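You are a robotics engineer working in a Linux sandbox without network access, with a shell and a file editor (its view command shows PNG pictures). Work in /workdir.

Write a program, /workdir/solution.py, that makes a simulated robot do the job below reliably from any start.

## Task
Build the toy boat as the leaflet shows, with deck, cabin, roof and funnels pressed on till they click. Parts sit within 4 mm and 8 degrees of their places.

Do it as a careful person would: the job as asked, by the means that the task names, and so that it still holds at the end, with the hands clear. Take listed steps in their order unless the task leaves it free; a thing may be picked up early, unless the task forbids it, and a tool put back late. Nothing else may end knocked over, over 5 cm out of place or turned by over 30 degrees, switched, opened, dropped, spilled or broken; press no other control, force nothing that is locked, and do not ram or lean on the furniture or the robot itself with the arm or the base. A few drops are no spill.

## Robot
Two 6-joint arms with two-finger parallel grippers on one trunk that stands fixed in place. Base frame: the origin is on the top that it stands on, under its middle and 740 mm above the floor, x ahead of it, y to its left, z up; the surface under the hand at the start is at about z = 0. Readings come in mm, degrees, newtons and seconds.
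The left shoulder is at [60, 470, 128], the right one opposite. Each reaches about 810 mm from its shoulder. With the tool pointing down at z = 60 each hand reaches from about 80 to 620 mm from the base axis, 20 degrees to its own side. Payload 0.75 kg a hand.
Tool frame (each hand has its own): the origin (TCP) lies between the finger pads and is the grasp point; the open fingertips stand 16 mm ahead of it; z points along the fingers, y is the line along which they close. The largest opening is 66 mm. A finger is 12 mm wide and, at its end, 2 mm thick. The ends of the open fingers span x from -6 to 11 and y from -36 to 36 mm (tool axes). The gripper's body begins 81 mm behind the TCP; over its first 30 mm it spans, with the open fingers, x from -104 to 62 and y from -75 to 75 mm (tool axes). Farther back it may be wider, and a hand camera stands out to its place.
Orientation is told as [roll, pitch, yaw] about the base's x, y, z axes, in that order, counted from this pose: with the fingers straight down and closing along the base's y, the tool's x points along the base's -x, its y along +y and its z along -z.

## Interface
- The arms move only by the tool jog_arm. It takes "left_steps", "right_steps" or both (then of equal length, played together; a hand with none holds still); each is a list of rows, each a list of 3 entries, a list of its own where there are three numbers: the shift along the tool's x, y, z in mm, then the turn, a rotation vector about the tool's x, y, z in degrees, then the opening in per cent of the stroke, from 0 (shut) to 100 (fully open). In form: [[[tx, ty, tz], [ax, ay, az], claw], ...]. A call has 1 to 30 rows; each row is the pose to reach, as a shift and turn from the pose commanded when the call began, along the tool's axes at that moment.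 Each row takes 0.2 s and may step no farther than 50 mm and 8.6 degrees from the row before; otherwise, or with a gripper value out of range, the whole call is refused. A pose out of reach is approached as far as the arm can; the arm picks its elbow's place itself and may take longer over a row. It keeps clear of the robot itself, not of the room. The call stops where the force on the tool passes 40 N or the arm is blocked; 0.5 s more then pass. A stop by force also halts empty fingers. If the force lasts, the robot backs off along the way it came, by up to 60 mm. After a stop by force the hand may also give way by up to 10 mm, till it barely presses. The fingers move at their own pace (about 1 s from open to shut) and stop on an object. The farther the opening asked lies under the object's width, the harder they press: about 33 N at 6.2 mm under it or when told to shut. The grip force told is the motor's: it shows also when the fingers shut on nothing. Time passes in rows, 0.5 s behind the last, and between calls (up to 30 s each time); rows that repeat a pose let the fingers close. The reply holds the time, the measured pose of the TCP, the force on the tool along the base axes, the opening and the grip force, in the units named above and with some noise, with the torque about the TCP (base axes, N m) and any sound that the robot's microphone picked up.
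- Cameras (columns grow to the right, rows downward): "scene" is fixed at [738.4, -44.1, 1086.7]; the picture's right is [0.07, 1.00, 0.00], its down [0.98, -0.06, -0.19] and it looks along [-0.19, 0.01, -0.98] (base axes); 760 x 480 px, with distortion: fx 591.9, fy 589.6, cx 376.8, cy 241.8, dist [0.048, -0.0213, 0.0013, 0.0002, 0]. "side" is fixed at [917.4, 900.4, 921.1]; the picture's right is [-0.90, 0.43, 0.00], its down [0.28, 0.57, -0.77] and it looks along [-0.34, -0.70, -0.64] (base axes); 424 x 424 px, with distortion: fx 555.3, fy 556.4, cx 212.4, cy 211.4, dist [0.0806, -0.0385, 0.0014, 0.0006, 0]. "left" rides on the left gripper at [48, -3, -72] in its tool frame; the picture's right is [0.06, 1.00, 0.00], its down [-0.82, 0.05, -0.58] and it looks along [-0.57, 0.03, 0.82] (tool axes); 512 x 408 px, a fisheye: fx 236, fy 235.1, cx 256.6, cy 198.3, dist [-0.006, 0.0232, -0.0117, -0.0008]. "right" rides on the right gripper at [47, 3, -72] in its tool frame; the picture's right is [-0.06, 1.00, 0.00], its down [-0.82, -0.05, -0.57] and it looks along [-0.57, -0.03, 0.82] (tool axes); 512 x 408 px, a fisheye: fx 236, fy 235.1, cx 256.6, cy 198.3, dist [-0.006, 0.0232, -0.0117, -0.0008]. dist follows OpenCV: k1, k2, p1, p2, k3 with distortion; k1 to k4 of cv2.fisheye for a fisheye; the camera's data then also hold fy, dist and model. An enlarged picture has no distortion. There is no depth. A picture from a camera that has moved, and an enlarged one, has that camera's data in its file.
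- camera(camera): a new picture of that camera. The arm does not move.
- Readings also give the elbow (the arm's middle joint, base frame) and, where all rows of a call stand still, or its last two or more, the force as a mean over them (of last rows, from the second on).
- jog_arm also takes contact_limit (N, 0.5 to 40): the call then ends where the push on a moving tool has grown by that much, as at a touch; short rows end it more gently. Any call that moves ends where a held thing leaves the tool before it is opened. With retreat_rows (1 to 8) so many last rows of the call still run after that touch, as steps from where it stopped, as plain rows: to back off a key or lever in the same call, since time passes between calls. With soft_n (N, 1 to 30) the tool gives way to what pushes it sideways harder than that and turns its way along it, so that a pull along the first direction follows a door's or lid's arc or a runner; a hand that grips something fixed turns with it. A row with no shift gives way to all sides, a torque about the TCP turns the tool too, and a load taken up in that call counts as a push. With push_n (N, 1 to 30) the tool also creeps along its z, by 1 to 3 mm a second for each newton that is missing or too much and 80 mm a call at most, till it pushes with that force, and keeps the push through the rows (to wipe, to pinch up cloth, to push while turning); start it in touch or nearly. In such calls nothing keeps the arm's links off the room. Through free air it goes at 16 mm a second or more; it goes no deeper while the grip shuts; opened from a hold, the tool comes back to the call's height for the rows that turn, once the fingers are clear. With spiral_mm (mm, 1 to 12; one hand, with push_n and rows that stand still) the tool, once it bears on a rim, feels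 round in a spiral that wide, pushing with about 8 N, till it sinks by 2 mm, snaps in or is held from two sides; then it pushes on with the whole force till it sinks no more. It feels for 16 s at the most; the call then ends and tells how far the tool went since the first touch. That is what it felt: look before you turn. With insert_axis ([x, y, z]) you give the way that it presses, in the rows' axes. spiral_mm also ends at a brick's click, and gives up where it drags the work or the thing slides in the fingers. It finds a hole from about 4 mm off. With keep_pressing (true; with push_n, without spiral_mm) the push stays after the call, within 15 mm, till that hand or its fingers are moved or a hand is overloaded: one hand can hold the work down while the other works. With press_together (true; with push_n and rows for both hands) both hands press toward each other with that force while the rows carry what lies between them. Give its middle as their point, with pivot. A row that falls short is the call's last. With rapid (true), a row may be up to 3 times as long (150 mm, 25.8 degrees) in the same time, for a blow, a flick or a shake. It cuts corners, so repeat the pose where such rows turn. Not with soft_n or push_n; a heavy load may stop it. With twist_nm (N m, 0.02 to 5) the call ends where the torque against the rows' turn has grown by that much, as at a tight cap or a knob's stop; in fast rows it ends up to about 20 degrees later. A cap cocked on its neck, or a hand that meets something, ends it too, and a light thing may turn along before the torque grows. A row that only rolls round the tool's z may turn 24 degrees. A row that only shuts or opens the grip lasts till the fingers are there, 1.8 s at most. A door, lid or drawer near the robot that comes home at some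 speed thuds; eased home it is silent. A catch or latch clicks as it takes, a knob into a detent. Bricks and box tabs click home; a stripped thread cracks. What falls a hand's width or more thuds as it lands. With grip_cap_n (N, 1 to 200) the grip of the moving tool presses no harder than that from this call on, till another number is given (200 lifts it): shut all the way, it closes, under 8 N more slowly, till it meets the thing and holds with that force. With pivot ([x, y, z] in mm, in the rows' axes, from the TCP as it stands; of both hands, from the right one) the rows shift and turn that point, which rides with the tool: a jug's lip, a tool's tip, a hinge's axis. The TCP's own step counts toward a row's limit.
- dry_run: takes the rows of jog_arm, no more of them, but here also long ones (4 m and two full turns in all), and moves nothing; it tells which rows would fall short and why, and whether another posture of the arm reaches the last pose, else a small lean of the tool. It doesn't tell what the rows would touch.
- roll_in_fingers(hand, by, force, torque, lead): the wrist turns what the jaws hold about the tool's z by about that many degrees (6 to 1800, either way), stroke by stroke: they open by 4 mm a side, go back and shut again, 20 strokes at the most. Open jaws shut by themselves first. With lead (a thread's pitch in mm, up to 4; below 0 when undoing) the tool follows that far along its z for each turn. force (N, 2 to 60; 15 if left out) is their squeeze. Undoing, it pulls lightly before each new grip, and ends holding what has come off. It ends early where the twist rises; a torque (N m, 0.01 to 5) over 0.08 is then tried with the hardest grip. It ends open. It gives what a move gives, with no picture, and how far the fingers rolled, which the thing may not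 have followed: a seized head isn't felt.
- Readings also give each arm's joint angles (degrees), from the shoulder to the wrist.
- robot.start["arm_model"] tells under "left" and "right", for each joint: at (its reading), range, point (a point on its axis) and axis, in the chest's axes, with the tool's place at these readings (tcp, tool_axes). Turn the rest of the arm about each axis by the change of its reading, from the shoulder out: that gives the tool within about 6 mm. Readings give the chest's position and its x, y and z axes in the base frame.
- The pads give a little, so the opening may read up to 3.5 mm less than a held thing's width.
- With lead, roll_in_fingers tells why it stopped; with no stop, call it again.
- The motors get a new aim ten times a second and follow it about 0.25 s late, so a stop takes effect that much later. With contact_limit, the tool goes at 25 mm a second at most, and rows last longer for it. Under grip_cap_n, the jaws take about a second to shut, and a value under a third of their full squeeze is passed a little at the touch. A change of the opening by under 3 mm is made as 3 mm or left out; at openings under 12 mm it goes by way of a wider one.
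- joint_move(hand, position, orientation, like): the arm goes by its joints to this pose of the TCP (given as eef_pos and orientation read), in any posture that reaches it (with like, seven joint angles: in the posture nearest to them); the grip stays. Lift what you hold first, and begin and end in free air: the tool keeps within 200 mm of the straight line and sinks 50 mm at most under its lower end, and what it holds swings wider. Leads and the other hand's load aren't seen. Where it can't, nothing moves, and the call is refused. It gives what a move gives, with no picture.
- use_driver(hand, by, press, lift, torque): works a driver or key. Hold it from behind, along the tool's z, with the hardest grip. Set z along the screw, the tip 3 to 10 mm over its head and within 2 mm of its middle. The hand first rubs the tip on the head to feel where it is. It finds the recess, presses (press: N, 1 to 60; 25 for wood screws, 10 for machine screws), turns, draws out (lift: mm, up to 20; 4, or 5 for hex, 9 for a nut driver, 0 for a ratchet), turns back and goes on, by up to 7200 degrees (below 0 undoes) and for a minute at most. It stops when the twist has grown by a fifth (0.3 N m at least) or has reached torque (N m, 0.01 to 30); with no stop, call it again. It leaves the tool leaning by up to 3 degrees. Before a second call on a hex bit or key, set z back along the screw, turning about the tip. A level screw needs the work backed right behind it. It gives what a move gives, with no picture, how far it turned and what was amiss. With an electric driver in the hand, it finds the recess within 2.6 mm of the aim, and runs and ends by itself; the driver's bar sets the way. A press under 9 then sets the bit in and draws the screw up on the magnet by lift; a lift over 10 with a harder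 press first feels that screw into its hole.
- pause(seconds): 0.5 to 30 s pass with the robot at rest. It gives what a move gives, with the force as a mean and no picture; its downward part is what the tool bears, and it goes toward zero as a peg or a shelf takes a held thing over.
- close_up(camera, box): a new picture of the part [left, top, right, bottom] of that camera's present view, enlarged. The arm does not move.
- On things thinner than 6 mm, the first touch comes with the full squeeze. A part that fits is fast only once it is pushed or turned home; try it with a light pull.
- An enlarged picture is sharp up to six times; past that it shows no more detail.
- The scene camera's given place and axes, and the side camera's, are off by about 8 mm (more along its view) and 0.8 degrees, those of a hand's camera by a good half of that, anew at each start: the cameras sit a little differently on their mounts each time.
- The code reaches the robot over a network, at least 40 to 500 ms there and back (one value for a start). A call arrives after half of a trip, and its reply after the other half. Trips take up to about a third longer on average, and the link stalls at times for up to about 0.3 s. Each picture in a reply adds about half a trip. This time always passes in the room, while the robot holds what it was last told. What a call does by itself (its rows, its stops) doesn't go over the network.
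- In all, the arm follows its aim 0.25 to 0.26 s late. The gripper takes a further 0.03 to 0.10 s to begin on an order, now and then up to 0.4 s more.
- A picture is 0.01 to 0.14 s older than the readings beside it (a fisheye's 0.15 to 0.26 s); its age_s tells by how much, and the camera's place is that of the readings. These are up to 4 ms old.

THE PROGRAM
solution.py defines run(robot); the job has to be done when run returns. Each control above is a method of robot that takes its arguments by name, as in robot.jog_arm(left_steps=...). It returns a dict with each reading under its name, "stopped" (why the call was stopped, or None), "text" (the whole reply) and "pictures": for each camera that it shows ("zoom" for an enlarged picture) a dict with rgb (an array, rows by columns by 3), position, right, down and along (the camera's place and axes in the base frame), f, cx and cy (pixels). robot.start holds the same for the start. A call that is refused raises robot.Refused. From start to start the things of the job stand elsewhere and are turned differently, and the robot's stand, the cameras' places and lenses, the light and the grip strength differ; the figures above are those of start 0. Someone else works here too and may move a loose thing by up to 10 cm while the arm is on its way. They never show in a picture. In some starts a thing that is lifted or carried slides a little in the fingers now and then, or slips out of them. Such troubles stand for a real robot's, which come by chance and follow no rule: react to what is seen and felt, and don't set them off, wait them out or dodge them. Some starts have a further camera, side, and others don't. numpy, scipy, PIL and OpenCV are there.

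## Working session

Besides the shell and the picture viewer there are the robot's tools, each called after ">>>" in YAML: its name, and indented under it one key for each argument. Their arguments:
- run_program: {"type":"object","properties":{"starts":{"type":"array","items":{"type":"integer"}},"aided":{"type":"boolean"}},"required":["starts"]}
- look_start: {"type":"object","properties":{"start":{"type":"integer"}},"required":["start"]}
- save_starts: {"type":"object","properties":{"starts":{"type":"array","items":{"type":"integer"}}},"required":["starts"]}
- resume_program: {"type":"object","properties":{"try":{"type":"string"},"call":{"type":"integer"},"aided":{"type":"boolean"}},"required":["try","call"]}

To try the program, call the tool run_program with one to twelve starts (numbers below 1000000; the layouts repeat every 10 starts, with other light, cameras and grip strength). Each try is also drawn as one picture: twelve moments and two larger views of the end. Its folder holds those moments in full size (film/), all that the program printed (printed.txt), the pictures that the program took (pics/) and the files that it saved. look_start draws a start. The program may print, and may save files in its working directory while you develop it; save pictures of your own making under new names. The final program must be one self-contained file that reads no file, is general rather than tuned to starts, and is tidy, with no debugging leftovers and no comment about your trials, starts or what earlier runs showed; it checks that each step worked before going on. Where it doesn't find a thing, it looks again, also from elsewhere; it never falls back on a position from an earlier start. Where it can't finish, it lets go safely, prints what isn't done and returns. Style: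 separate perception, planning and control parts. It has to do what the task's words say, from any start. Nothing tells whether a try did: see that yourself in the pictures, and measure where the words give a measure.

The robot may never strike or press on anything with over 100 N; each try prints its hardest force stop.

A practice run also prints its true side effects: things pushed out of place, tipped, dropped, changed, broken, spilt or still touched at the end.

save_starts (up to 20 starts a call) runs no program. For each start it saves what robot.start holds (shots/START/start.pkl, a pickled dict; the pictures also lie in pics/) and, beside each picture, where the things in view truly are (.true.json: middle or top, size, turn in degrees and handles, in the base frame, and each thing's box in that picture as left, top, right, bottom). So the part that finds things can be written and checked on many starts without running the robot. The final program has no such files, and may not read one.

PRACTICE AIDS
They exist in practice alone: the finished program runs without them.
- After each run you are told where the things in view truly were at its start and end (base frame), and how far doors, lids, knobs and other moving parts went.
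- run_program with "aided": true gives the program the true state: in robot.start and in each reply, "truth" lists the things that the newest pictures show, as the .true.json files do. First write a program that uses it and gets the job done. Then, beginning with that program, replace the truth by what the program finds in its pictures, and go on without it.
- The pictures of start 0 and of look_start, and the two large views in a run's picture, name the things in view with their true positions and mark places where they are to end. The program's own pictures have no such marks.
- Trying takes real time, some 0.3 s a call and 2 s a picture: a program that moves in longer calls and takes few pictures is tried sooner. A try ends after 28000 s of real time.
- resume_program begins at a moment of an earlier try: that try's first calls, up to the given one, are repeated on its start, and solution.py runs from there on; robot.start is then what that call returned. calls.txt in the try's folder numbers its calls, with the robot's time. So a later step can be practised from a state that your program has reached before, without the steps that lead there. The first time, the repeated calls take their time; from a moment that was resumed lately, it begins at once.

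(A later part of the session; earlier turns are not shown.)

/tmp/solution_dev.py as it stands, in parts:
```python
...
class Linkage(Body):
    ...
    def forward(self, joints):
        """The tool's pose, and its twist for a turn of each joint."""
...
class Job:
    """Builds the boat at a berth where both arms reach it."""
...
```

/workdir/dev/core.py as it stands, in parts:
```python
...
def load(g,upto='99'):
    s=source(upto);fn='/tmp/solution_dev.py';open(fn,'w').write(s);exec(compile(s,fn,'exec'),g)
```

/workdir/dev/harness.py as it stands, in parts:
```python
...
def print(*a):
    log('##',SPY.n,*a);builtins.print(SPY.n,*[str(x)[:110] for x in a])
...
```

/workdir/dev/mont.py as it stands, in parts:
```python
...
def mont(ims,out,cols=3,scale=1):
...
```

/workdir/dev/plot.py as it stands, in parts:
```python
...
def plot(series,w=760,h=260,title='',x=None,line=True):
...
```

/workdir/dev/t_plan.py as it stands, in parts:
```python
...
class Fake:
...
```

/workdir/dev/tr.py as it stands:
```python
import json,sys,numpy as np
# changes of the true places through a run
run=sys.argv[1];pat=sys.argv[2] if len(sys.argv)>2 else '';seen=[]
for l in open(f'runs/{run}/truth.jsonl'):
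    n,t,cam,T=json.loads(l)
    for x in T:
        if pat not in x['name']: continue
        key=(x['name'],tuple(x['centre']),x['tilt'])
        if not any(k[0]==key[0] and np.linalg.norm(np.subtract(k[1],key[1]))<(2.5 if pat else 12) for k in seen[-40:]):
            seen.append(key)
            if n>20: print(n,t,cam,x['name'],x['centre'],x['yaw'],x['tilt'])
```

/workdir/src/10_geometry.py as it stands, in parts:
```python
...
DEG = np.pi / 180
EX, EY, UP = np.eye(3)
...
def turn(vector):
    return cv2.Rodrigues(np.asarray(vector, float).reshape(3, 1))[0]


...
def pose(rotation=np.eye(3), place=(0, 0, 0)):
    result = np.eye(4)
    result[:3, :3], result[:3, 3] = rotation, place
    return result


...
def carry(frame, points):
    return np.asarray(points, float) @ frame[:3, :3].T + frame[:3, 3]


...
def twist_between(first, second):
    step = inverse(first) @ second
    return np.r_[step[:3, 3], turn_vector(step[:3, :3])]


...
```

View /tmp/m.png

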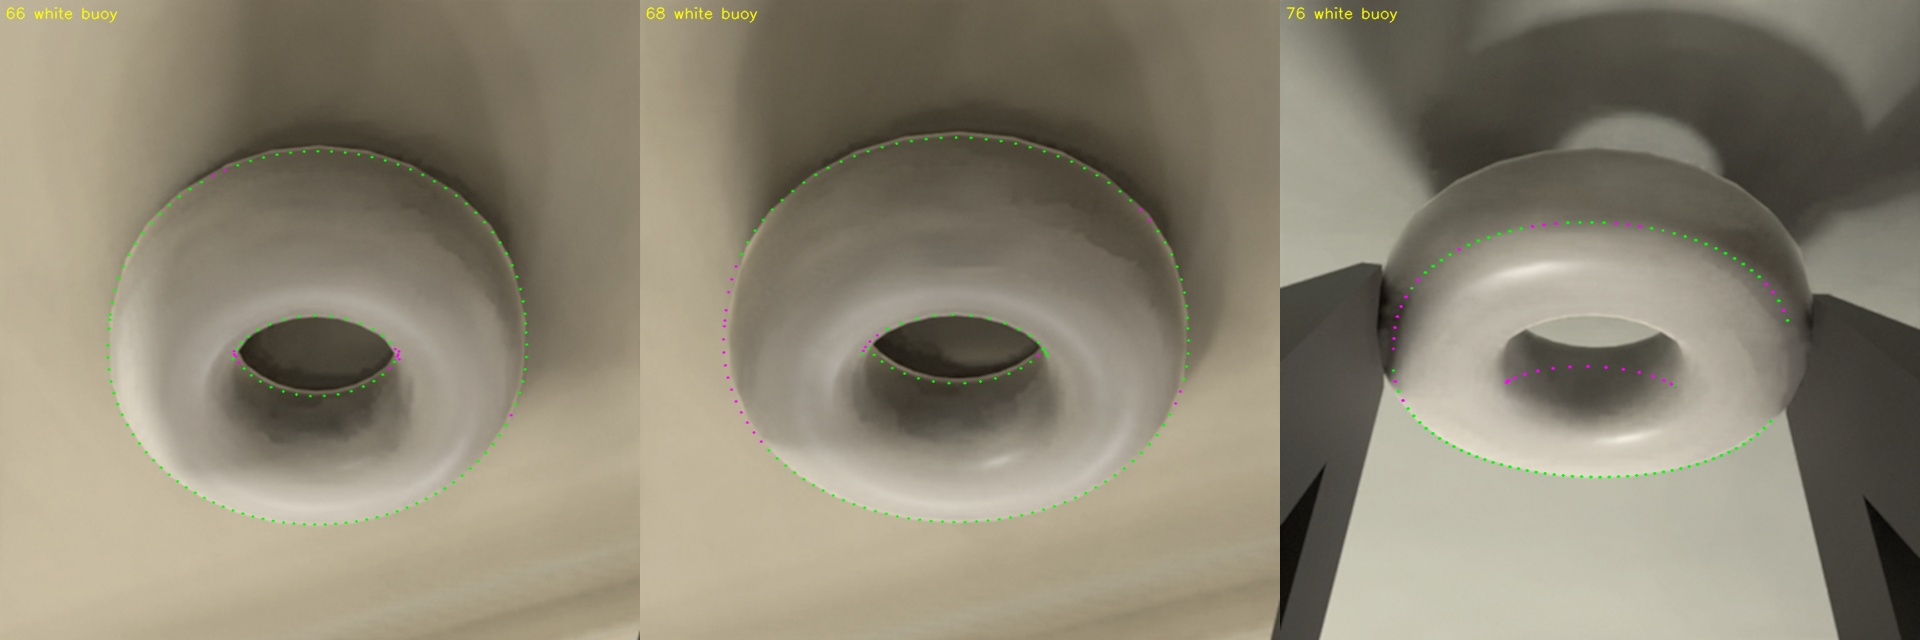

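```bash
cd /workdir && awk '/^-- take .* aft weight/{f=1} /^-- take .* fore weight/{f=0} f' runs/018_start22/log.txt | cut -c1-150; python dev/tr.py 018_start22 ballast | head -20;  ls runs/018_start22/pics | sed -n '20,26p'
```

```text
-- take 106 aft weight [ 613.  -255.9    4. ] right t15 h-3 cost0 open30
     see 109 right aft weight m0.76 c0.43 s1.00 [-3.2 -8.1 -2.4] [-0.6  2.1 -2.9]
     see 111 right aft weight m0.71 c0.45 s1.00 [ 0.3 -0.3  0.2] [-0.2 -1.  -0. ]
     see 113 right aft weight m0.70 c0.44 s1.00 [-0.1 -0.3 -0. ] [-0.3 -1.1 -0.1]
     trim True 0 calls 0s [-1.  -0.6 -1.1] -> [-1.  -0.6 -1.1] [-0.1  0.   0.1] sag [0.01, -1.64, -0.3, 0.07, -0.13, -0.02]
   held 15.0
     see 119 right aft weight m0.85 c0.53 s0.98 [-0.5 -0.3 -1.4] [-0.7 -3.6 -1. ]
     see 119 right hull m0.90 c0.99 s0.34 [ 1.3  0.3 -0.5] [-0.1 -0.9  0.3]
     see 121 right aft weight m0.77 c0.50 s0.90 [0.5 0.5 0.1] [ 0.5 -1.   1.5]
     see 121 right hull m0.78 c0.12 s0.07 [-0.7 -0.3 -0.1] [ 0.1  0.4 -0.1]
     trim True 2 calls 7s [0.6 0.5 3.3] -> [ 0.2 -0.1 -0.2] [-0.1  0.1 -0.1] sag [0.0, -1.87, -0.29, 0.07, -0.09, -0.04]
   123 hover aft weight [-0.3  0.2 10.7] [ 0.1 -0.1  0.1] F [ 0.3 -0.5 -1.5] w 15.0
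   124 down aft weight [0.3 1.3 4.1] [0.6 0.2 0.1] F [ 2.   1.8 10.4] w 15.1
     see 125 right aft weight m0.75 c0.34 s0.80 [-1.3  0.1  0.7] [-0.   4.2  0.7]
     see 125 right hull m0.71 c0.00 s0.07 [-0.1 -0.5 -0.4] [-0.2 -0.1  0.3]
   125 seen aft weight [-0.7  0.9  4.9] [0.4 4.1 0.7] F [ 2.   1.8 10.4] w 15.1
     see 127 right aft weight m0.64 c0.17 s0.86 [-1.4 -0.4  1.3] [ 0.3  3.6 -1.7]
     see 127 right aft weight wide m0.72 c0.14 s0.85 [-2.4 -0.7  3.4] [-1.1  2.7 -1.2]
     see 127 right hull m0.84 c0.00 s0.07 [ 0.1  0.1 -0.3] [ 0.2 -0.1  0.2]
     trim False 3 calls 6s [ 5.5 -0.7 -7.7] -> [-0.6 -2.  -1.7] [ 0.  -0.7  0.2] sag [-0.01, -1.82, -0.16, 0.03, -0.14, -0.06]
   130 hover aft weight [ 0.5  2.1 12.1] [-0.   0.7 -0.2] F [ 0.6  1.2 -0.6] w 15.0
   131 down aft weight [0.4 2.7 9.2] [1. 0. 0.] F [ 2.2  2.8 16.8] w 15.0
     see 132 right aft weight m0.82 c0.45 s0.93 [ 2.   0.6 -2.9] [ 0.9 -1.8  0.7]
     see 132 right hull m0.84 c0.00 s0.07 [ 0.3 -0.6 -0.4] [-0.3  0.2  0.7]
   132 seen aft weight [2.7 2.5 6.4] [ 1.8 -1.8  0.6] F [ 2.2  2.8 16.8] w 15.0
     see 134 right aft weight m0.69 c0.07 s0.81 [-0.9 -0.5  0.6] [ 0.5  3.3 -2.1]
     see 134 right hull m0.83 c0.15 s0.07 [-0.2 -0.5 -0. ] [0.3 0.  0.1]
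     trim False 3 calls 8s [ 2.2 -0.  -3.5] -> [ 0.1 -0.5 -0.7] [-0.7 -1.2 -0. ] sag [-0.01, -1.82, -0.21, -0.0, -0.09, -0.05]
   137 hover aft weight [-0.2  0.5 11.3] [0.7 1.2 0. ] F [-0.3 -0.2 -0.5] w 15.0
   138 down aft weight [-0.5  1.9  6.3] [ 0.7  0.4 -0.3] F [-4.7 -3.9  6.6] w 15.0
     see 139 right aft weight m0.78 c0.47 s0.85 [ 0.8  0.6 -0.6] [-0.3 -3.2  2.4]
     see 139 right hull m0.78 c0.12 s0.07 [ 0.  -0.5 -0.6] [-0.2 -0.1  0.5]
   139 seen aft weight [0.2 1.7 6.2] [ 0.3 -2.6  1.8] F [-4.7 -3.9  6.6] w 15.0
     see 141 right aft weight m0.74 c0.39 s0.93 [ 0.2  0.  -0.1] [-0.1 -0.3 -0. ]
     see 141 right hull m0.80 c0.30 s0.07 [-0.2  0.7  0.2] [ 0.3  0.2 -0.8]
     trim True 1 calls 5s [0.2 1.3 3.5] -> [ 0.3 -0.2  1.5] [-0.   0.1 -0.1] sag [-0.02, -1.87, -0.21, -0.02, -0.09, -0.05]
   142 hover aft weight [-0.4  0.3  9. ] [ 0.  -0.1  0.1] F [ 2.   3.6 -1.4] w 15.0
   143 down aft weight [1.2 0.7 3.2] [ 0.4 -0.2  0. ] F [ 0.9  0.2 10.3] w 15.0
     see 144 right aft weight m0.77 c0.27 s0.93 [-2.   0.   1.1] [-0.2  7.6  0.5]
     see 144 right hull m0.79 c0.03 s0.07 [ 0.1 -0.  -0.2] [ 0.2  0.1 -0.3]
   144 seen aft weight [-0.7  0.8  4.4] [0.3 7.4 0.6] F [ 0.9  0.2 10.3] w 15.0
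## 144 Trouble: the aft weight does not go in
== checkpoint call 149 t 288.9 real 315 cpu 45
     see 152 right aft weight m0.90 c0.53 s1.00 [ 0.2 -0.3 -0.2] [ 0.7  0.4 -1. ]
     see 152 right hull m0.82 c0.85 s0.61 [-1.1 -2.1  0.4] [-0.5  0.4 -0.5]
     see 154 right aft weight m0.68 c0.23 s0.73 [0.  0.1 0. ] [ 1.2  0.5 -0.8]
     see 154 right hull m0.85 c0.00 s0.15 [-0.5 -0.1  0.4] [0.1 0.2 0. ]
     trim False 3 calls 11s [ 0.7  0.9 -1.6] -> [ 0.4  0.8 -2.9] [-0.4 -0.8 -0.2] sag [-0.02, -1.6, -0.44, 0.0, -0.02, -0.01]
   157 hover aft weight [-0.3 -0.8 13.4] [0.4 0.8 0.2] F [-1.8 -1.6 -0.6] w 15.0
   158 down aft weight [-0.  -2.8  5.9] [-0.7 -0.3 -0.2] F [ 0.3  1.1 12.4] w 15.0
     see 159 right aft weight m0.64 c0.34 s0.73 [ 2.   0.5 -1.1] [ 0.5 -0.3  2.6]
     see 159 right aft weight wide m0.64 c0.31 s0.75 [ 2.6  0.4 -1.5] [ 0.4 -0.6  2.7]
     see 159 right hull m0.87 c0.18 s0.14 [ 0.4 -1.   0.7] [ 0.  -0.5 -0.2]
   159 seen aft weight [ 1.2 -1.8  5.1] [-0.3 -0.2  2.3] F [ 0.3  1.1 12.4] w 15.0
     see 161 right aft weight m0.67 c0.38 s0.73 [ 1.1 -0.2 -0.7] [-0.2 -0.7  0.1]
     see 161 right hull m0.87 c0.12 s0.13 [ 0.  -0.3  0.8] [ 0.  -0.3 -0.1]
     trim True 1 calls 6s [-0.1  0.3  4.3] -> [ 0.6 -0.2  2.9] [-0.3  0.  -0.2] sag [-0.02, -1.6, -0.44, 0.0, -0.02, -0.02]
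   162 hover aft weight [-0.6  0.2  7.6] [ 0.3 -0.   0.2] F [ 1.7  2.6 -2. ] w 15.0
   163 down aft weight [ 1.  -1.7  3. ] [-0.5 -0.  -0.1] F [ 3.   2.8 12.1] w 15.1
     see 164 right aft weight m0.66 c0.32 s0.69 [ 1.3 -0.1 -1. ] [ 0.   2.8 -2. ]
     see 164 right aft weight wide m0.67 c0.41 s0.59 [-0.6  0.2  0.2] [ 0.7  3.7 -0.5]
     see 164 right hull m0.87 c0.00 s0.13 [-0.2 -1.2  0.4] [-0.   0.1 -0.1]
   164 seen aft weight [ 1.9 -1.2  2. ] [-0.4  2.9 -2. ] F [ 3.   2.8 12.1] w 15.1
     see 168 right aft weight m0.79 c0.52 s0.84 [-3.2 -1.6  3.6] [ 0.9 14.7 -1.1]
     see 168 right hull m0.81 c0.03 s0.19 [ 0.1 -1.3  0.1] [0.1 0.1 0.3]
   168 after aft weight [-3.5 -0.6  3.6] [ 1.  14.8 -1.2] F [ 0.5  0.5 -3.2] w 22.0
## 168 Trouble: the aft weight does not sit right
== checkpoint call 173 t 339.9 real 370 cpu 48
-- take 173 aft weight [439.9 -88.7   8.3] right t-4 h124 cost5 open26
     see 176 right aft weight m0.75 c0.46 s1.00 [ 0.7 -1.9 -0.1] [-0.6 -0.3 -0.5]
     see 178 right aft weight m0.75 c0.37 s1.00 [ 0.2 -0.1 -0.1] [-0.2 -0.1  0. ]
     see 180 right aft weight m0.65 c0.64 s1.00 [ 0.1 -0.4 -0.1] [ 0.1 -0.  -1. ]
     see 180 right aft weight wide m0.69 c0.32 s1.00 [-0.  -0.2  0.1] [-0.6  0.  -0.3]
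     trim True 2 calls 10s [ 1.2 -0.2 -4.1] -> [ 0.  -0.3  0.5] [0.3 0.1 0. ] sag [-0.02, -1.51, -0.39, 0.04, 0.02, -0.05]
   held 15.0
     see 189 right aft weight m0.89 c0.46 s1.00 [-0.3 -0.   1.4] [-0.  -0.9  0.5]
     see 189 right hull m0.88 c0.89 s0.44 [ 0.5 -2.3  0.4] [-0.1 -0.1 -0.2]
     see 191 right aft weight m0.69 c0.05 s0.87 [-0.1  0.2  0.2] [ 1.7  0.2 -0.3]
     see 191 right hull m0.81 c0.00 s0.06 [-0.1 -0.3 -0.6] [ 0.  -0.2  0.1]
     trim True 1 calls 2s [ 0.9 -0.8 -3.5] -> [-0.2 -0.5 -1.7] [-1.5 -0.3  0.3] sag [-0.02, -1.63, -0.31, 0.04, 0.03, -0.03]
   192 hover aft weight [ 0.3  0.5 12.2] [ 1.5  0.3 -0.3] F [-2.4 -2.   0.9] w 15.0
   193 down aft weight [-0.7  1.8  5.4] [ 0.6  0.2 -0.1] F [-3.6 -4.3  6.3] w 15.0
     see 194 right aft weight m0.70 c0.34 s1.00 [-0.3 -0.4  0.5] [-1.8 -0.1 -1.2]
     see 194 right hull m0.80 c0.01 s0.07 [-0.1 -0.6 -0.4] [ 0.1 -0.1  0. ]
   194 seen aft weight [-1.   1.   6.1] [-1.1  0.1 -1.2] F [-3.6 -4.3  6.3] w 15.0
     see 196 right aft weight m0.71 c0.35 s1.00 [-0.   0.4  0. ] [-0.2 -0.   1.8]
     see 196 right hull m0.75 c0.07 s0.06 [-0.1 -0.6  0. ] [-0.1  0.3  0.1]
     trim False 3 calls 8s [0.8 0.4 3.7] -> [0.6 1.4 3.7] [ 0.5 -0.  -0.2] sag [-0.02, -1.9, -0.18, 0.04, -0.02, -0.03]
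   199 hover aft weight [-0.6 -1.4  6.9] [-0.5  0.   0.2] F [2.5 3.5 2.2] w 15.0
   200 down aft weight [-0.9 -0.9 -0.3] [0.  0.2 0.1] F [0.4 0.8 2.1] w 15.0
     see 201 right aft weight m0.76 c0.46 s0.83 [ 0.3 -0.6 -0. ] [-2.2 -0.7 -1.6]
     see 201 right hull m0.77 c0.05 s0.07 [ 0.3 -0.8 -0.2] [-0.4  0.1 -0.6]
   201 seen aft weight [-0.4 -1.5 -0.2] [-2.  -0.5 -1.2] F [0.4 0.8 2.1] w 15.0
     see 205 right aft weight m0.89 c0.81 s0.85 [-0.  -1.  -0.6] [-0.3 -2.2 -1. ]
     see 205 right hull m0.79 c0.10 s0.09 [ 0.1 -0.7 -0.1] [-0.3  0.  -0.7]
   205 after aft weight [ 0.  -1.  -0.5] [-0.3 -2.  -0.7] F [ 0.7  0.3 -3. ] w 30.0
== checkpoint call 210 t 411.1 real 444 cpu 52
119 233.9 right ballast weight [437.0, -82.0, 53.0] 125.0 4
121 237.1 right ballast weight [437.0, -84.0, 23.0] 126.0 0
127 248.6 right ballast weight [438.0, -80.0, 32.0] 125.0 2
132 257.4 right ballast weight [442.0, -84.0, 23.0] 126.0 2
134 259.5 right ballast weight [438.0, -82.0, 30.0] 126.0 1
139 270.0 right ballast weight [440.0, -82.0, 22.0] 127.0 2
148 288.9 scene ballast weight [345.0, -543.0, 186.0] 166.0 24
152 298.4 right ballast weight [439.0, -86.0, 51.0] -55.0 1
154 301.3 right ballast weight [440.0, -85.0, 28.0] -55.0 1
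161 317.9 right ballast weight [440.0, -86.0, 24.0] -56.0 2
201 397.6 right ballast weight [438.0, -82.0, 16.0] 125.0 1
225 445.7 right ballast weight [383.0, -6.0, 52.0] -54.0 1
227 448.9 right ballast weight [384.0, 0.0, 29.0] -54.0 1
232 463.1 right ballast weight [385.0, -2.0, 23.0] -56.0 1
239 481.1 right ballast weight [383.0, -3.0, 16.0] -55.0 1
019_zoom.png
020_scene.json
020_scene.png
024_zoom.json
024_zoom.png
027_zoom.json
027_zoom.png
```

```bash
cd /workdir && cat > dev/an10.py <<'E'
from t_plan import *
np.set_printoptions(suppress=True,precision=3,linewidth=200)
out=[]
for run in sys.argv[1:]:
  i=int(run.split('start')[1])%10;J=Job(Fake(i))
  for arm in J.arms:
    L=arm.linkage;D=[json.loads(l) for l in open(f'runs/{run}/arm.jsonl')];D=[d for d in D if d['side']==arm.side and not d['adrift']]
    for d in D:
        fr,S=L.forward(np.array(d['joints']));R=fr[:3,:3];w=np.r_[np.array(d['force'])@R,np.array(d['torque'])@R*1000]
        d['tau']=S.T@w;d['run']=run;d['tool']=fr;d['S']=S;out.append(d)
pickle.dump(out,open('/tmp/arm.pkl','wb'))
import matplotlib
E
sed -i '$d' dev/an10.py; python dev/an10.py 018_start20 018_start21 018_start22 018_start24; cat dev/plot.py; python - <<'E'
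import pickle,numpy as np
np.set_printoptions(suppress=True,precision=3,linewidth=200)
D=pickle.load(open('/tmp/arm.pkl','rb'))
for run in sorted({d['run'] for d in D}):
  for side in('right','left'):
    E=[d for d in D if d['run']==run and d['side']==side]
    lead=np.degrees([d['lead'] for d in E]);tau=np.array([d['tau'] for d in E])/1000;o=[]
    for j in range(6):
        A=np.c_[np.ones(len(E)),tau[:,j]];c=np.linalg.lstsq(A,lead[:,j],rcond=None)[0];r=lead[:,j]-A@c
        o.append('%.2f K%.0f r%.2f'%(c[0],-57.3/c[1],r.std()))
    print(run,side,len(E),' | '.join(o))
E
```

```text
import cv2,numpy as np
COL=[(200,0,0),(0,0,220),(0,150,0),(180,0,180),(0,140,200),(120,120,0),(0,0,0)]
def plot(series,w=760,h=260,title='',x=None,line=True):
    im=np.full((h,w,3),255,np.uint8)
    ys=np.concatenate([np.asarray(s,float) for s in series]);lo,hi=np.nanmin(ys),np.nanmax(ys);pad=(hi-lo)*.06+1e-9;lo-=pad;hi+=pad
    xs=[np.arange(len(s)) if x is None else np.asarray(x[i] if isinstance(x,list) else x) for i,s in enumerate(series)]
    x0,x1=min(v.min() for v in xs),max(v.max() for v in xs)
    X=lambda v:int(45+(v-x0)/(x1-x0+1e-9)*(w-55));Y=lambda v:int(h-15-(v-lo)/(hi-lo)*(h-20))
    def ticks(lo,hi):
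        st=10**np.floor(np.log10((hi-lo)/4+1e-12));st*=next(m for m in (1,2,5,10) if (hi-lo)/(st*m)<=8)
        return np.arange(np.ceil(lo/st)*st,hi,st)
    for t in ticks(lo,hi): cv2.line(im,(45,Y(t)),(w,Y(t)),(225,)*3);cv2.putText(im,'%.4g'%round(t,6),(2,Y(t)+4),0,.38,(0,0,0))
    for t in ticks(x0,x1): cv2.line(im,(X(t),0),(X(t),h-15),(235,)*3);cv2.putText(im,'%.4g'%round(t,6),(X(t)-8,h-3),0,.38,(0,0,0))
    for k,(s,xx) in enumerate(zip(series,xs)):
        p=[(X(a),Y(b)) for a,b in zip(xx,s) if np.isfinite(b)]
        for i,q in enumerate(p):
            cv2.circle(im,q,2,COL[k%7],-1)
            if line and i: cv2.line(im,p[i-1],q,COL[k%7],1,cv2.LINE_AA)
    cv2.putText(im,title,(50,14),0,.45,(0,0,0));return im
018_start20 right 164 0.02 K608 r0.10 | -1.05 K193 r0.73 | -0.48 K348 r0.33 | 0.01 K529 r0.16 | 0.07 K5226 r0.30 | 0.03 K30 r0.20
018_start20 left 148 -0.00 K252015 r0.11 | -1.18 K208 r0.63 | -0.37 K326 r0.36 | 0.06 K-680 r0.24 | -0.02 K288 r0.31 | 0.01 K254 r0.25
018_start21 right 130 0.01 K6586 r0.09 | -1.15 K194 r0.75 | -0.38 K312 r0.34 | 0.04 K391 r0.15 | 0.04 K8412 r0.26 | -0.04 K38 r0.18
018_start21 left 103 0.01 K906 r0.13 | -1.16 K203 r0.67 | -0.38 K317 r0.31 | 0.05 K-375 r0.27 | -0.03 K277 r0.30 | -0.00 K23 r0.30
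018_start22 right 180 -0.01 K1007 r0.10 | -1.36 K206 r0.86 | -0.20 K445 r0.35 | -0.02 K119 r0.16 | -0.06 K-20849 r0.27 | 0.02 K46 r0.19
018_start22 left 104 -0.01 K-3235 r0.11 | -1.01 K221 r0.71 | -0.37 K324 r0.34 | 0.02 K-113 r0.22 | 0.00 K300 r0.31 | 0.01 K-48 r0.25
018_start24 right 158 0.03 K-11486 r0.10 | -1.20 K194 r0.77 | -0.45 K322 r0.33 | -0.01 K542 r0.14 | 0.02 K-725 r0.27 | 0.06 K41 r0.22
018_start24 left 152 0.01 K6131 r0.11 | -1.11 K206 r0.64 | -0.43 K330 r0.34 | -0.01 K-183 r0.29 | 0.03 K358 r0.34 | 0.10 K23 r0.31
```

```bash
cd /workdir && python - <<'E'
import pickle,numpy as np,sys,cv2
sys.path.insert(0,'dev');from plot import plot;from mont import mont
D=pickle.load(open('/tmp/arm.pkl','rb'));ims=[]
E=[d for d in D if d['side']=='right' and d['run'] in('018_start20','018_start24')]
G=[[d for d in E if d['by']==b] for b in('follow','trim','ease','press')]
for j in (1,2,4):
    ims.append(plot([[np.degrees(d['lead'][j]) for d in g] for g in G],x=[[d['tau'][j]/1000 for d in g] for g in G],line=False,title='lead vs tau j%d (follow,trim,ease,press)'%j,w=700,h=330))
    M=[[d for d in E if d['by']=='follow' and s*(d['joints'][j]-d['before'][j])>0.012 and d['rows']<9] for s in(1,-1)]
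    rad=lambda d:np.hypot(d['tool'][0,3]-60,d['tool'][1,3]+470)
    ims.append(plot([[np.degrees(d['lead'][j]) for d in g] for g in M],x=[[rad(d) for d in g] for g in M],line=False,title='lead after short move vs radius j%d'%j,w=700,h=330))
mont(ims,'/tmp/m.png',2)
E
```

```text
(no output)
```

View /tmp/m.png

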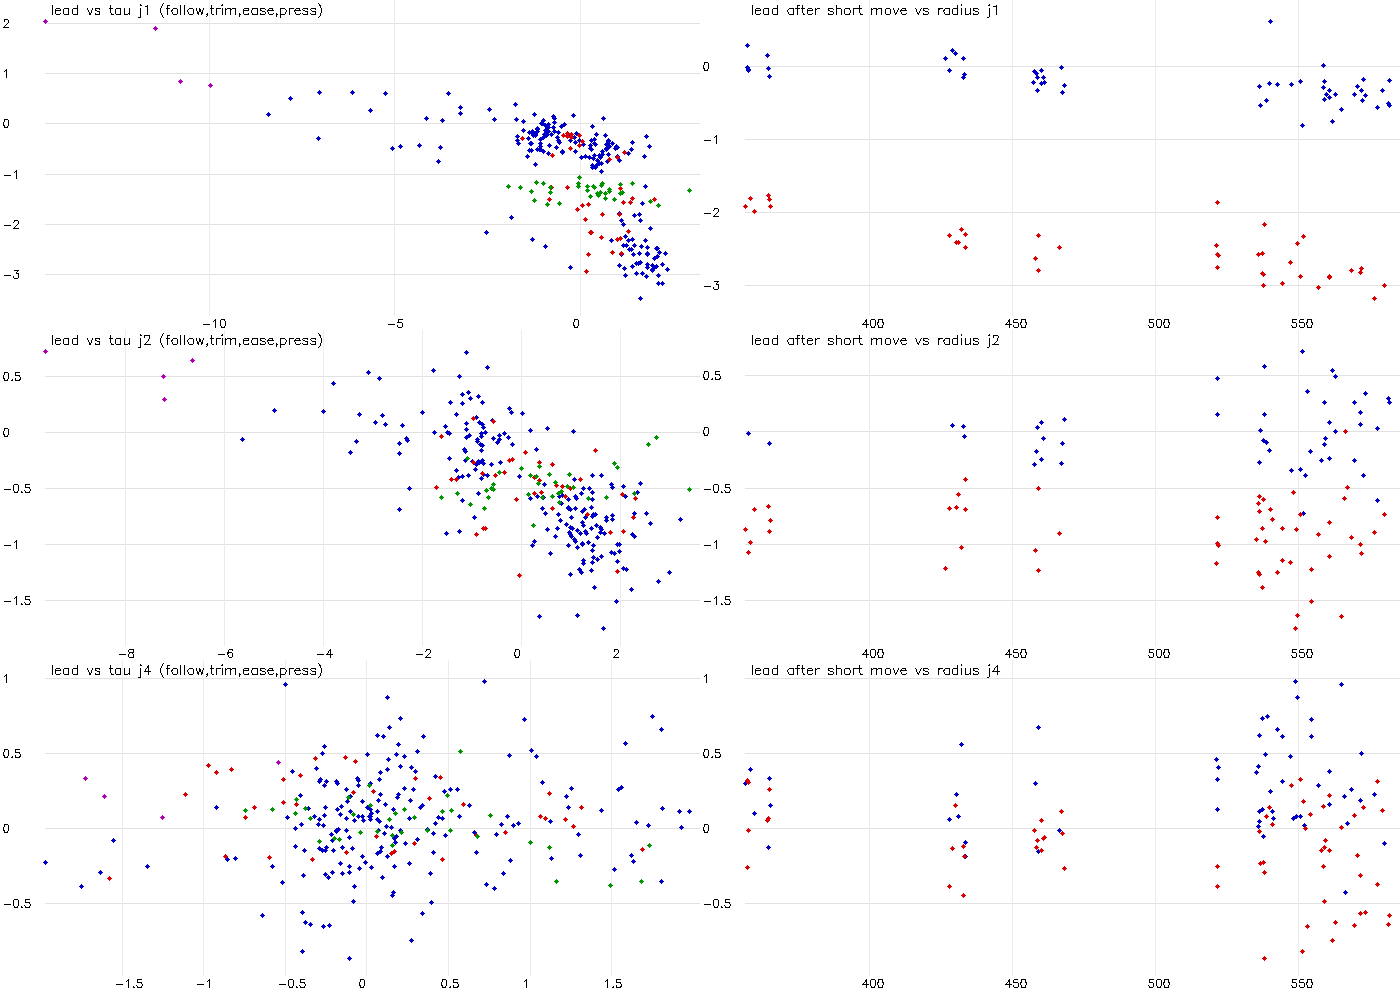

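```bash
cd /workdir && cat > dev/an11.py <<'E'
from t_plan import *
from plot import plot
np.set_printoptions(suppress=True,precision=3,linewidth=200)
D=pickle.load(open('/tmp/arm.pkl','rb'));J=Job(Fake(0));LK={a.side:a.linkage for a in J.arms}
def levers(d):
    L=LK[d['side']];q=np.array(d['joints']);frame=np.eye(4);ax=[];pt=[]
    for k in range(6):
        ax.append(frame[:3,:3]@L.axes[k]);pt.append(carry(frame,L.points[k]));R=turn(L.axes[k]*(q[k]-L.home[k]));frame=frame@pose(R,L.points[k]-R@L.points[k])
    T=d['tool'];P=[pt[2],pt[4],carry(T,(0,0,-110))];first=[2,4,6]
    return np.array([[np.cross(p-pt[j],-UP)@ax[j]*(j<f) for p,f in zip(P,first)] for j in range(6)])
for k,d in enumerate(D):
    d['lv']=levers(d);p=D[k-1];d['dt']=d['t']-p['t'] if p['side']==d['side'] and p['run']==d['run'] and p['n']==d['n']-1 else None;d['prev']=p
pickle.dump(D,open('/tmp/arm2.pkl','wb'))
E=[d for d in D if d['by']=='trim' and d['rows']>8 and d['held']!='hull'];ims=[];print(len(E))
for j in range(6):
    T=np.array([d['rows']*.2+.5 for d in E]);ch=np.degrees([d['joints'][j]-d['before'][j] for d in E]);lead=np.degrees([d['lead'][j] for d in E])+ch/2;sag=np.degrees([d['sag'][j] for d in E])
    ims.append(plot([ch/T],x=lead-sag,line=False,title='rate vs lead-sag j%d'%j,w=500,h=300))
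mont(ims,'/tmp/m.png',3)
for j in (1,2,3,4,5):
  E=[d for d in D if d['by']=='follow' and abs(d['joints'][j]-d['before'][j])>0.015 and d['rows']<9 and d['held']!='hull' and abs(d['force'][2])<5]
  s=np.sign([d['joints'][j]-d['before'][j] for d in E]);lv=np.array([d['lv'][j] for d in E])/100;y=np.degrees([d['lead'][j] for d in E])
  A=np.c_[lv,s,s*np.abs(lv[:,2]),np.ones(len(s))];ok=np.ones(len(y),bool)
  for _ in range(4): c=np.linalg.lstsq(A[ok],y[ok],rcond=1e-4)[0];r=y-A@c;ok=np.abs(r)<2.5*r[ok].std()
  print(j,len(E),ok.sum(),c,'rms',r[ok].std().round(3),'by run/side',[np.mean([x for x,d,o in zip(r,E,ok) if o and (d['run'],d['side'])==g]).round(2).item() for g in sorted({(d['run'],d['side']) for d in E})])
E
python dev/an11.py
```

```text
96
1 280 275 [-0.243 -0.076 -0.034  0.63   0.11  -0.423] rms 0.154 by run/side [0.02, 0.03, -0.02, 0.02, 0.04, -0.13, 0.01, 0.01]
2 324 308 [ 0.     0.026 -0.186  0.111  0.113  0.049] rms 0.258 by run/side [0.01, -0.08, 0.0, -0.05, 0.01, 0.14, -0.03, -0.01]
3 72 64 [ 0.     0.    -0.361  0.104  0.175  0.004] rms 0.174 by run/side [0.02, 0.07, -0.02, 0.1, -0.06, -0.19, 0.02, 0.06]
4 371 364 [ 0.     0.    -0.089  0.201  0.041  0.068] rms 0.256 by run/side [0.03, 0.07, -0.02, 0.06, -0.05, -0.08, 0.01, -0.03]
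5 126 117 [ 0.     0.    -0.038  0.107 57.464  0.033] rms 0.207 by run/side [-0.02, 0.0, -0.03, -0.05, 0.08, -0.04, -0.05, 0.07]
```

View /tmp/m.png

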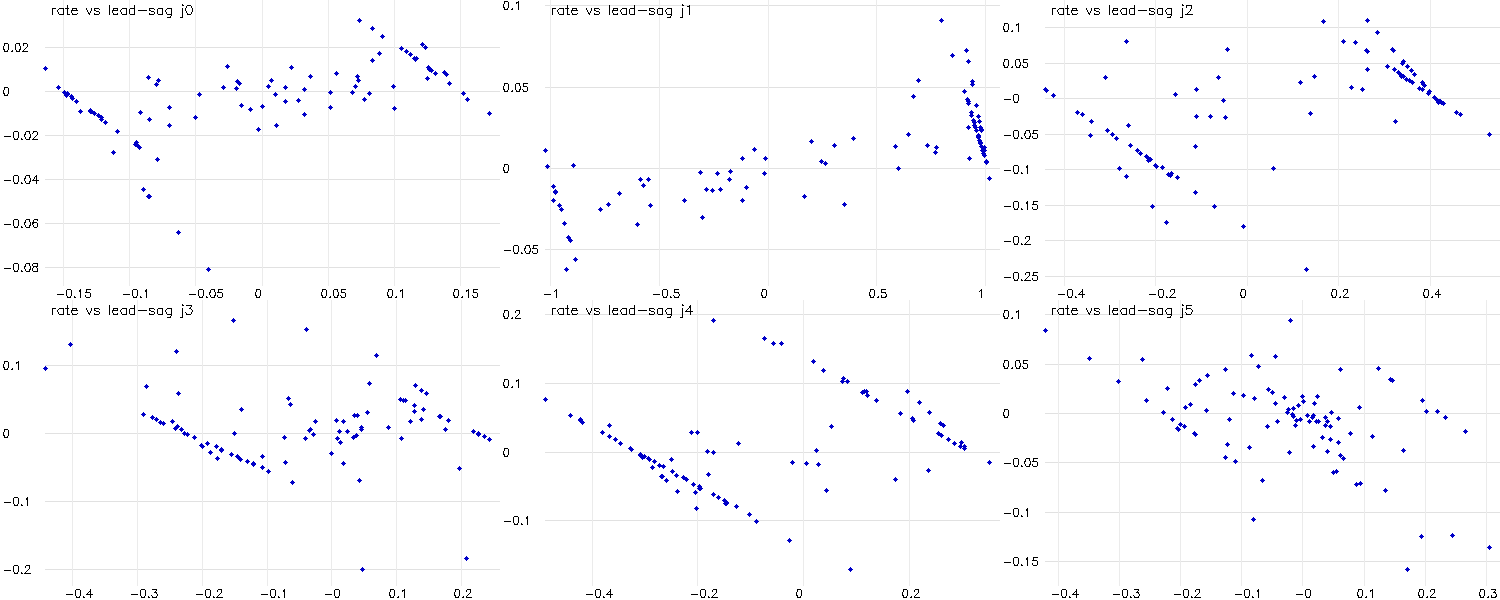

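```bash
cd /workdir && cat > dev/an12.py <<'E'
from t_plan import *
np.set_printoptions(suppress=True,precision=3,linewidth=200)
D=pickle.load(open('/tmp/arm2.pkl','rb'))
for run in sorted({d['run'] for d in D}):
  E=[d for d in D if d['run']==run and d['by']=='grip' and d['dt'] and d['prev']['by']=='ease']
  tw=np.array([twist_between(d['prev']['tool'],d['tool']) for d in E]);tw[:,3:]/=DEG
  print(run,len(E),1.48*np.median(np.abs(tw),0),1.48*np.median(np.abs(np.degrees([np.subtract(d['joints'],d['before']) for d in E])),0))
E
python dev/an12.py; ls runs/00[6-9]_start0 runs/01[0-2]_start* | grep -v "jpg\|png" | head -50; cat dev/e8.py
```

```text
018_start20 34 [0.371 0.331 0.209 0.124 0.148 0.126] [0.035 0.043 0.043 0.133 0.122 0.081]
018_start21 25 [0.596 0.206 0.218 0.105 0.148 0.016] [0.017 0.039 0.076 0.153 0.116 0.103]
018_start22 27 [0.29  0.364 0.205 0.065 0.143 0.008] [0.016 0.026 0.093 0.067 0.111 0.051]
018_start24 34 [0.344 0.255 0.222 0.104 0.144 0.006] [0.018 0.034 0.055 0.13  0.117 0.068]
runs/006_start0:
calls.txt
film
log.pkl
pics
printed.txt
solution.py

runs/007_start0:
calls.txt
film
log.pkl
pics
printed.txt
solution.py

runs/008_start0:
calls.txt
film
pics
printed.txt
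solution.py

runs/009_start0:
calls.txt
film
pics
printed.txt
solution.py

runs/010_start0:
calls.txt
film
pics
printed.txt
solution.py

runs/011_start3:
calls.txt
film
log.pkl
pics
printed.txt
solution.py

runs/012_start3:
calls.txt
film
log.pkl
pics
import pickle
def tool(p,yaw=0,tilt=0): return pose(turn(UP*yaw*DEG)@turn(-EY*tilt*DEG)@FINGERS_DOWN,p)
def run(robot):
    np.set_printoptions(suppress=True,precision=2,linewidth=200)
    W=World();R=Arm(robot,'right',W);K=R.linkage;rng=np.random.default_rng(0)
    P=tool([420,-60,120],50,20);R.go(P)
    R.take(robot.joint_move(hand='right',position=P[:3,3].tolist(),orientation=Rotation.from_matrix(P[:3,:3]@FINGERS_DOWN).as_euler('xyz',degrees=True).tolist(),like=R.reply['right_joint angles']));R.command=P
    q0=K.solve(P,K.joints);F0=P@inverse(K.forward(q0)[0]);fk=lambda q:F0@K.forward(q)[0]
    log=[]
    def rec(tag,c): log.append((tag,c.copy(),K.reading.copy(),R.reply['time_s'],R.reply['right_joint angles'],R.force.copy()))
    tri=np.r_[np.arange(0,20),np.arange(20,-20,-1),np.arange(-20,1)]/20
    for tag,amp in(('a',[.6,0,1.6,0,0,0]),('b',[0,0,0,.8,.9,0]),('c',[0,2.6,0,0,0,.8])):
        for t in tri:
            c=t*np.array(amp)*DEG;R.send([fk(q0+c)]*2);rec(tag,c)
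    for tag,top,n in(('d',1.8,12),('e',1.5,20)):
        for k in range(10):
            R.send([fk(q0+rng.uniform(-2,2,6)*DEG)])
            c=rng.uniform(-1,1,6)*DEG*(k>=5)*.3
            R.send([fk(q0+c+STICTION*a*(-1)**i) for i,a in enumerate(np.linspace(top,.5,n))]+[fk(q0+c)]*2);rec(tag,c)
    pickle.dump(dict(log=log,q0=q0,F0=F0,model=robot.start['arm_model']),open('log.pkl','wb'))
```

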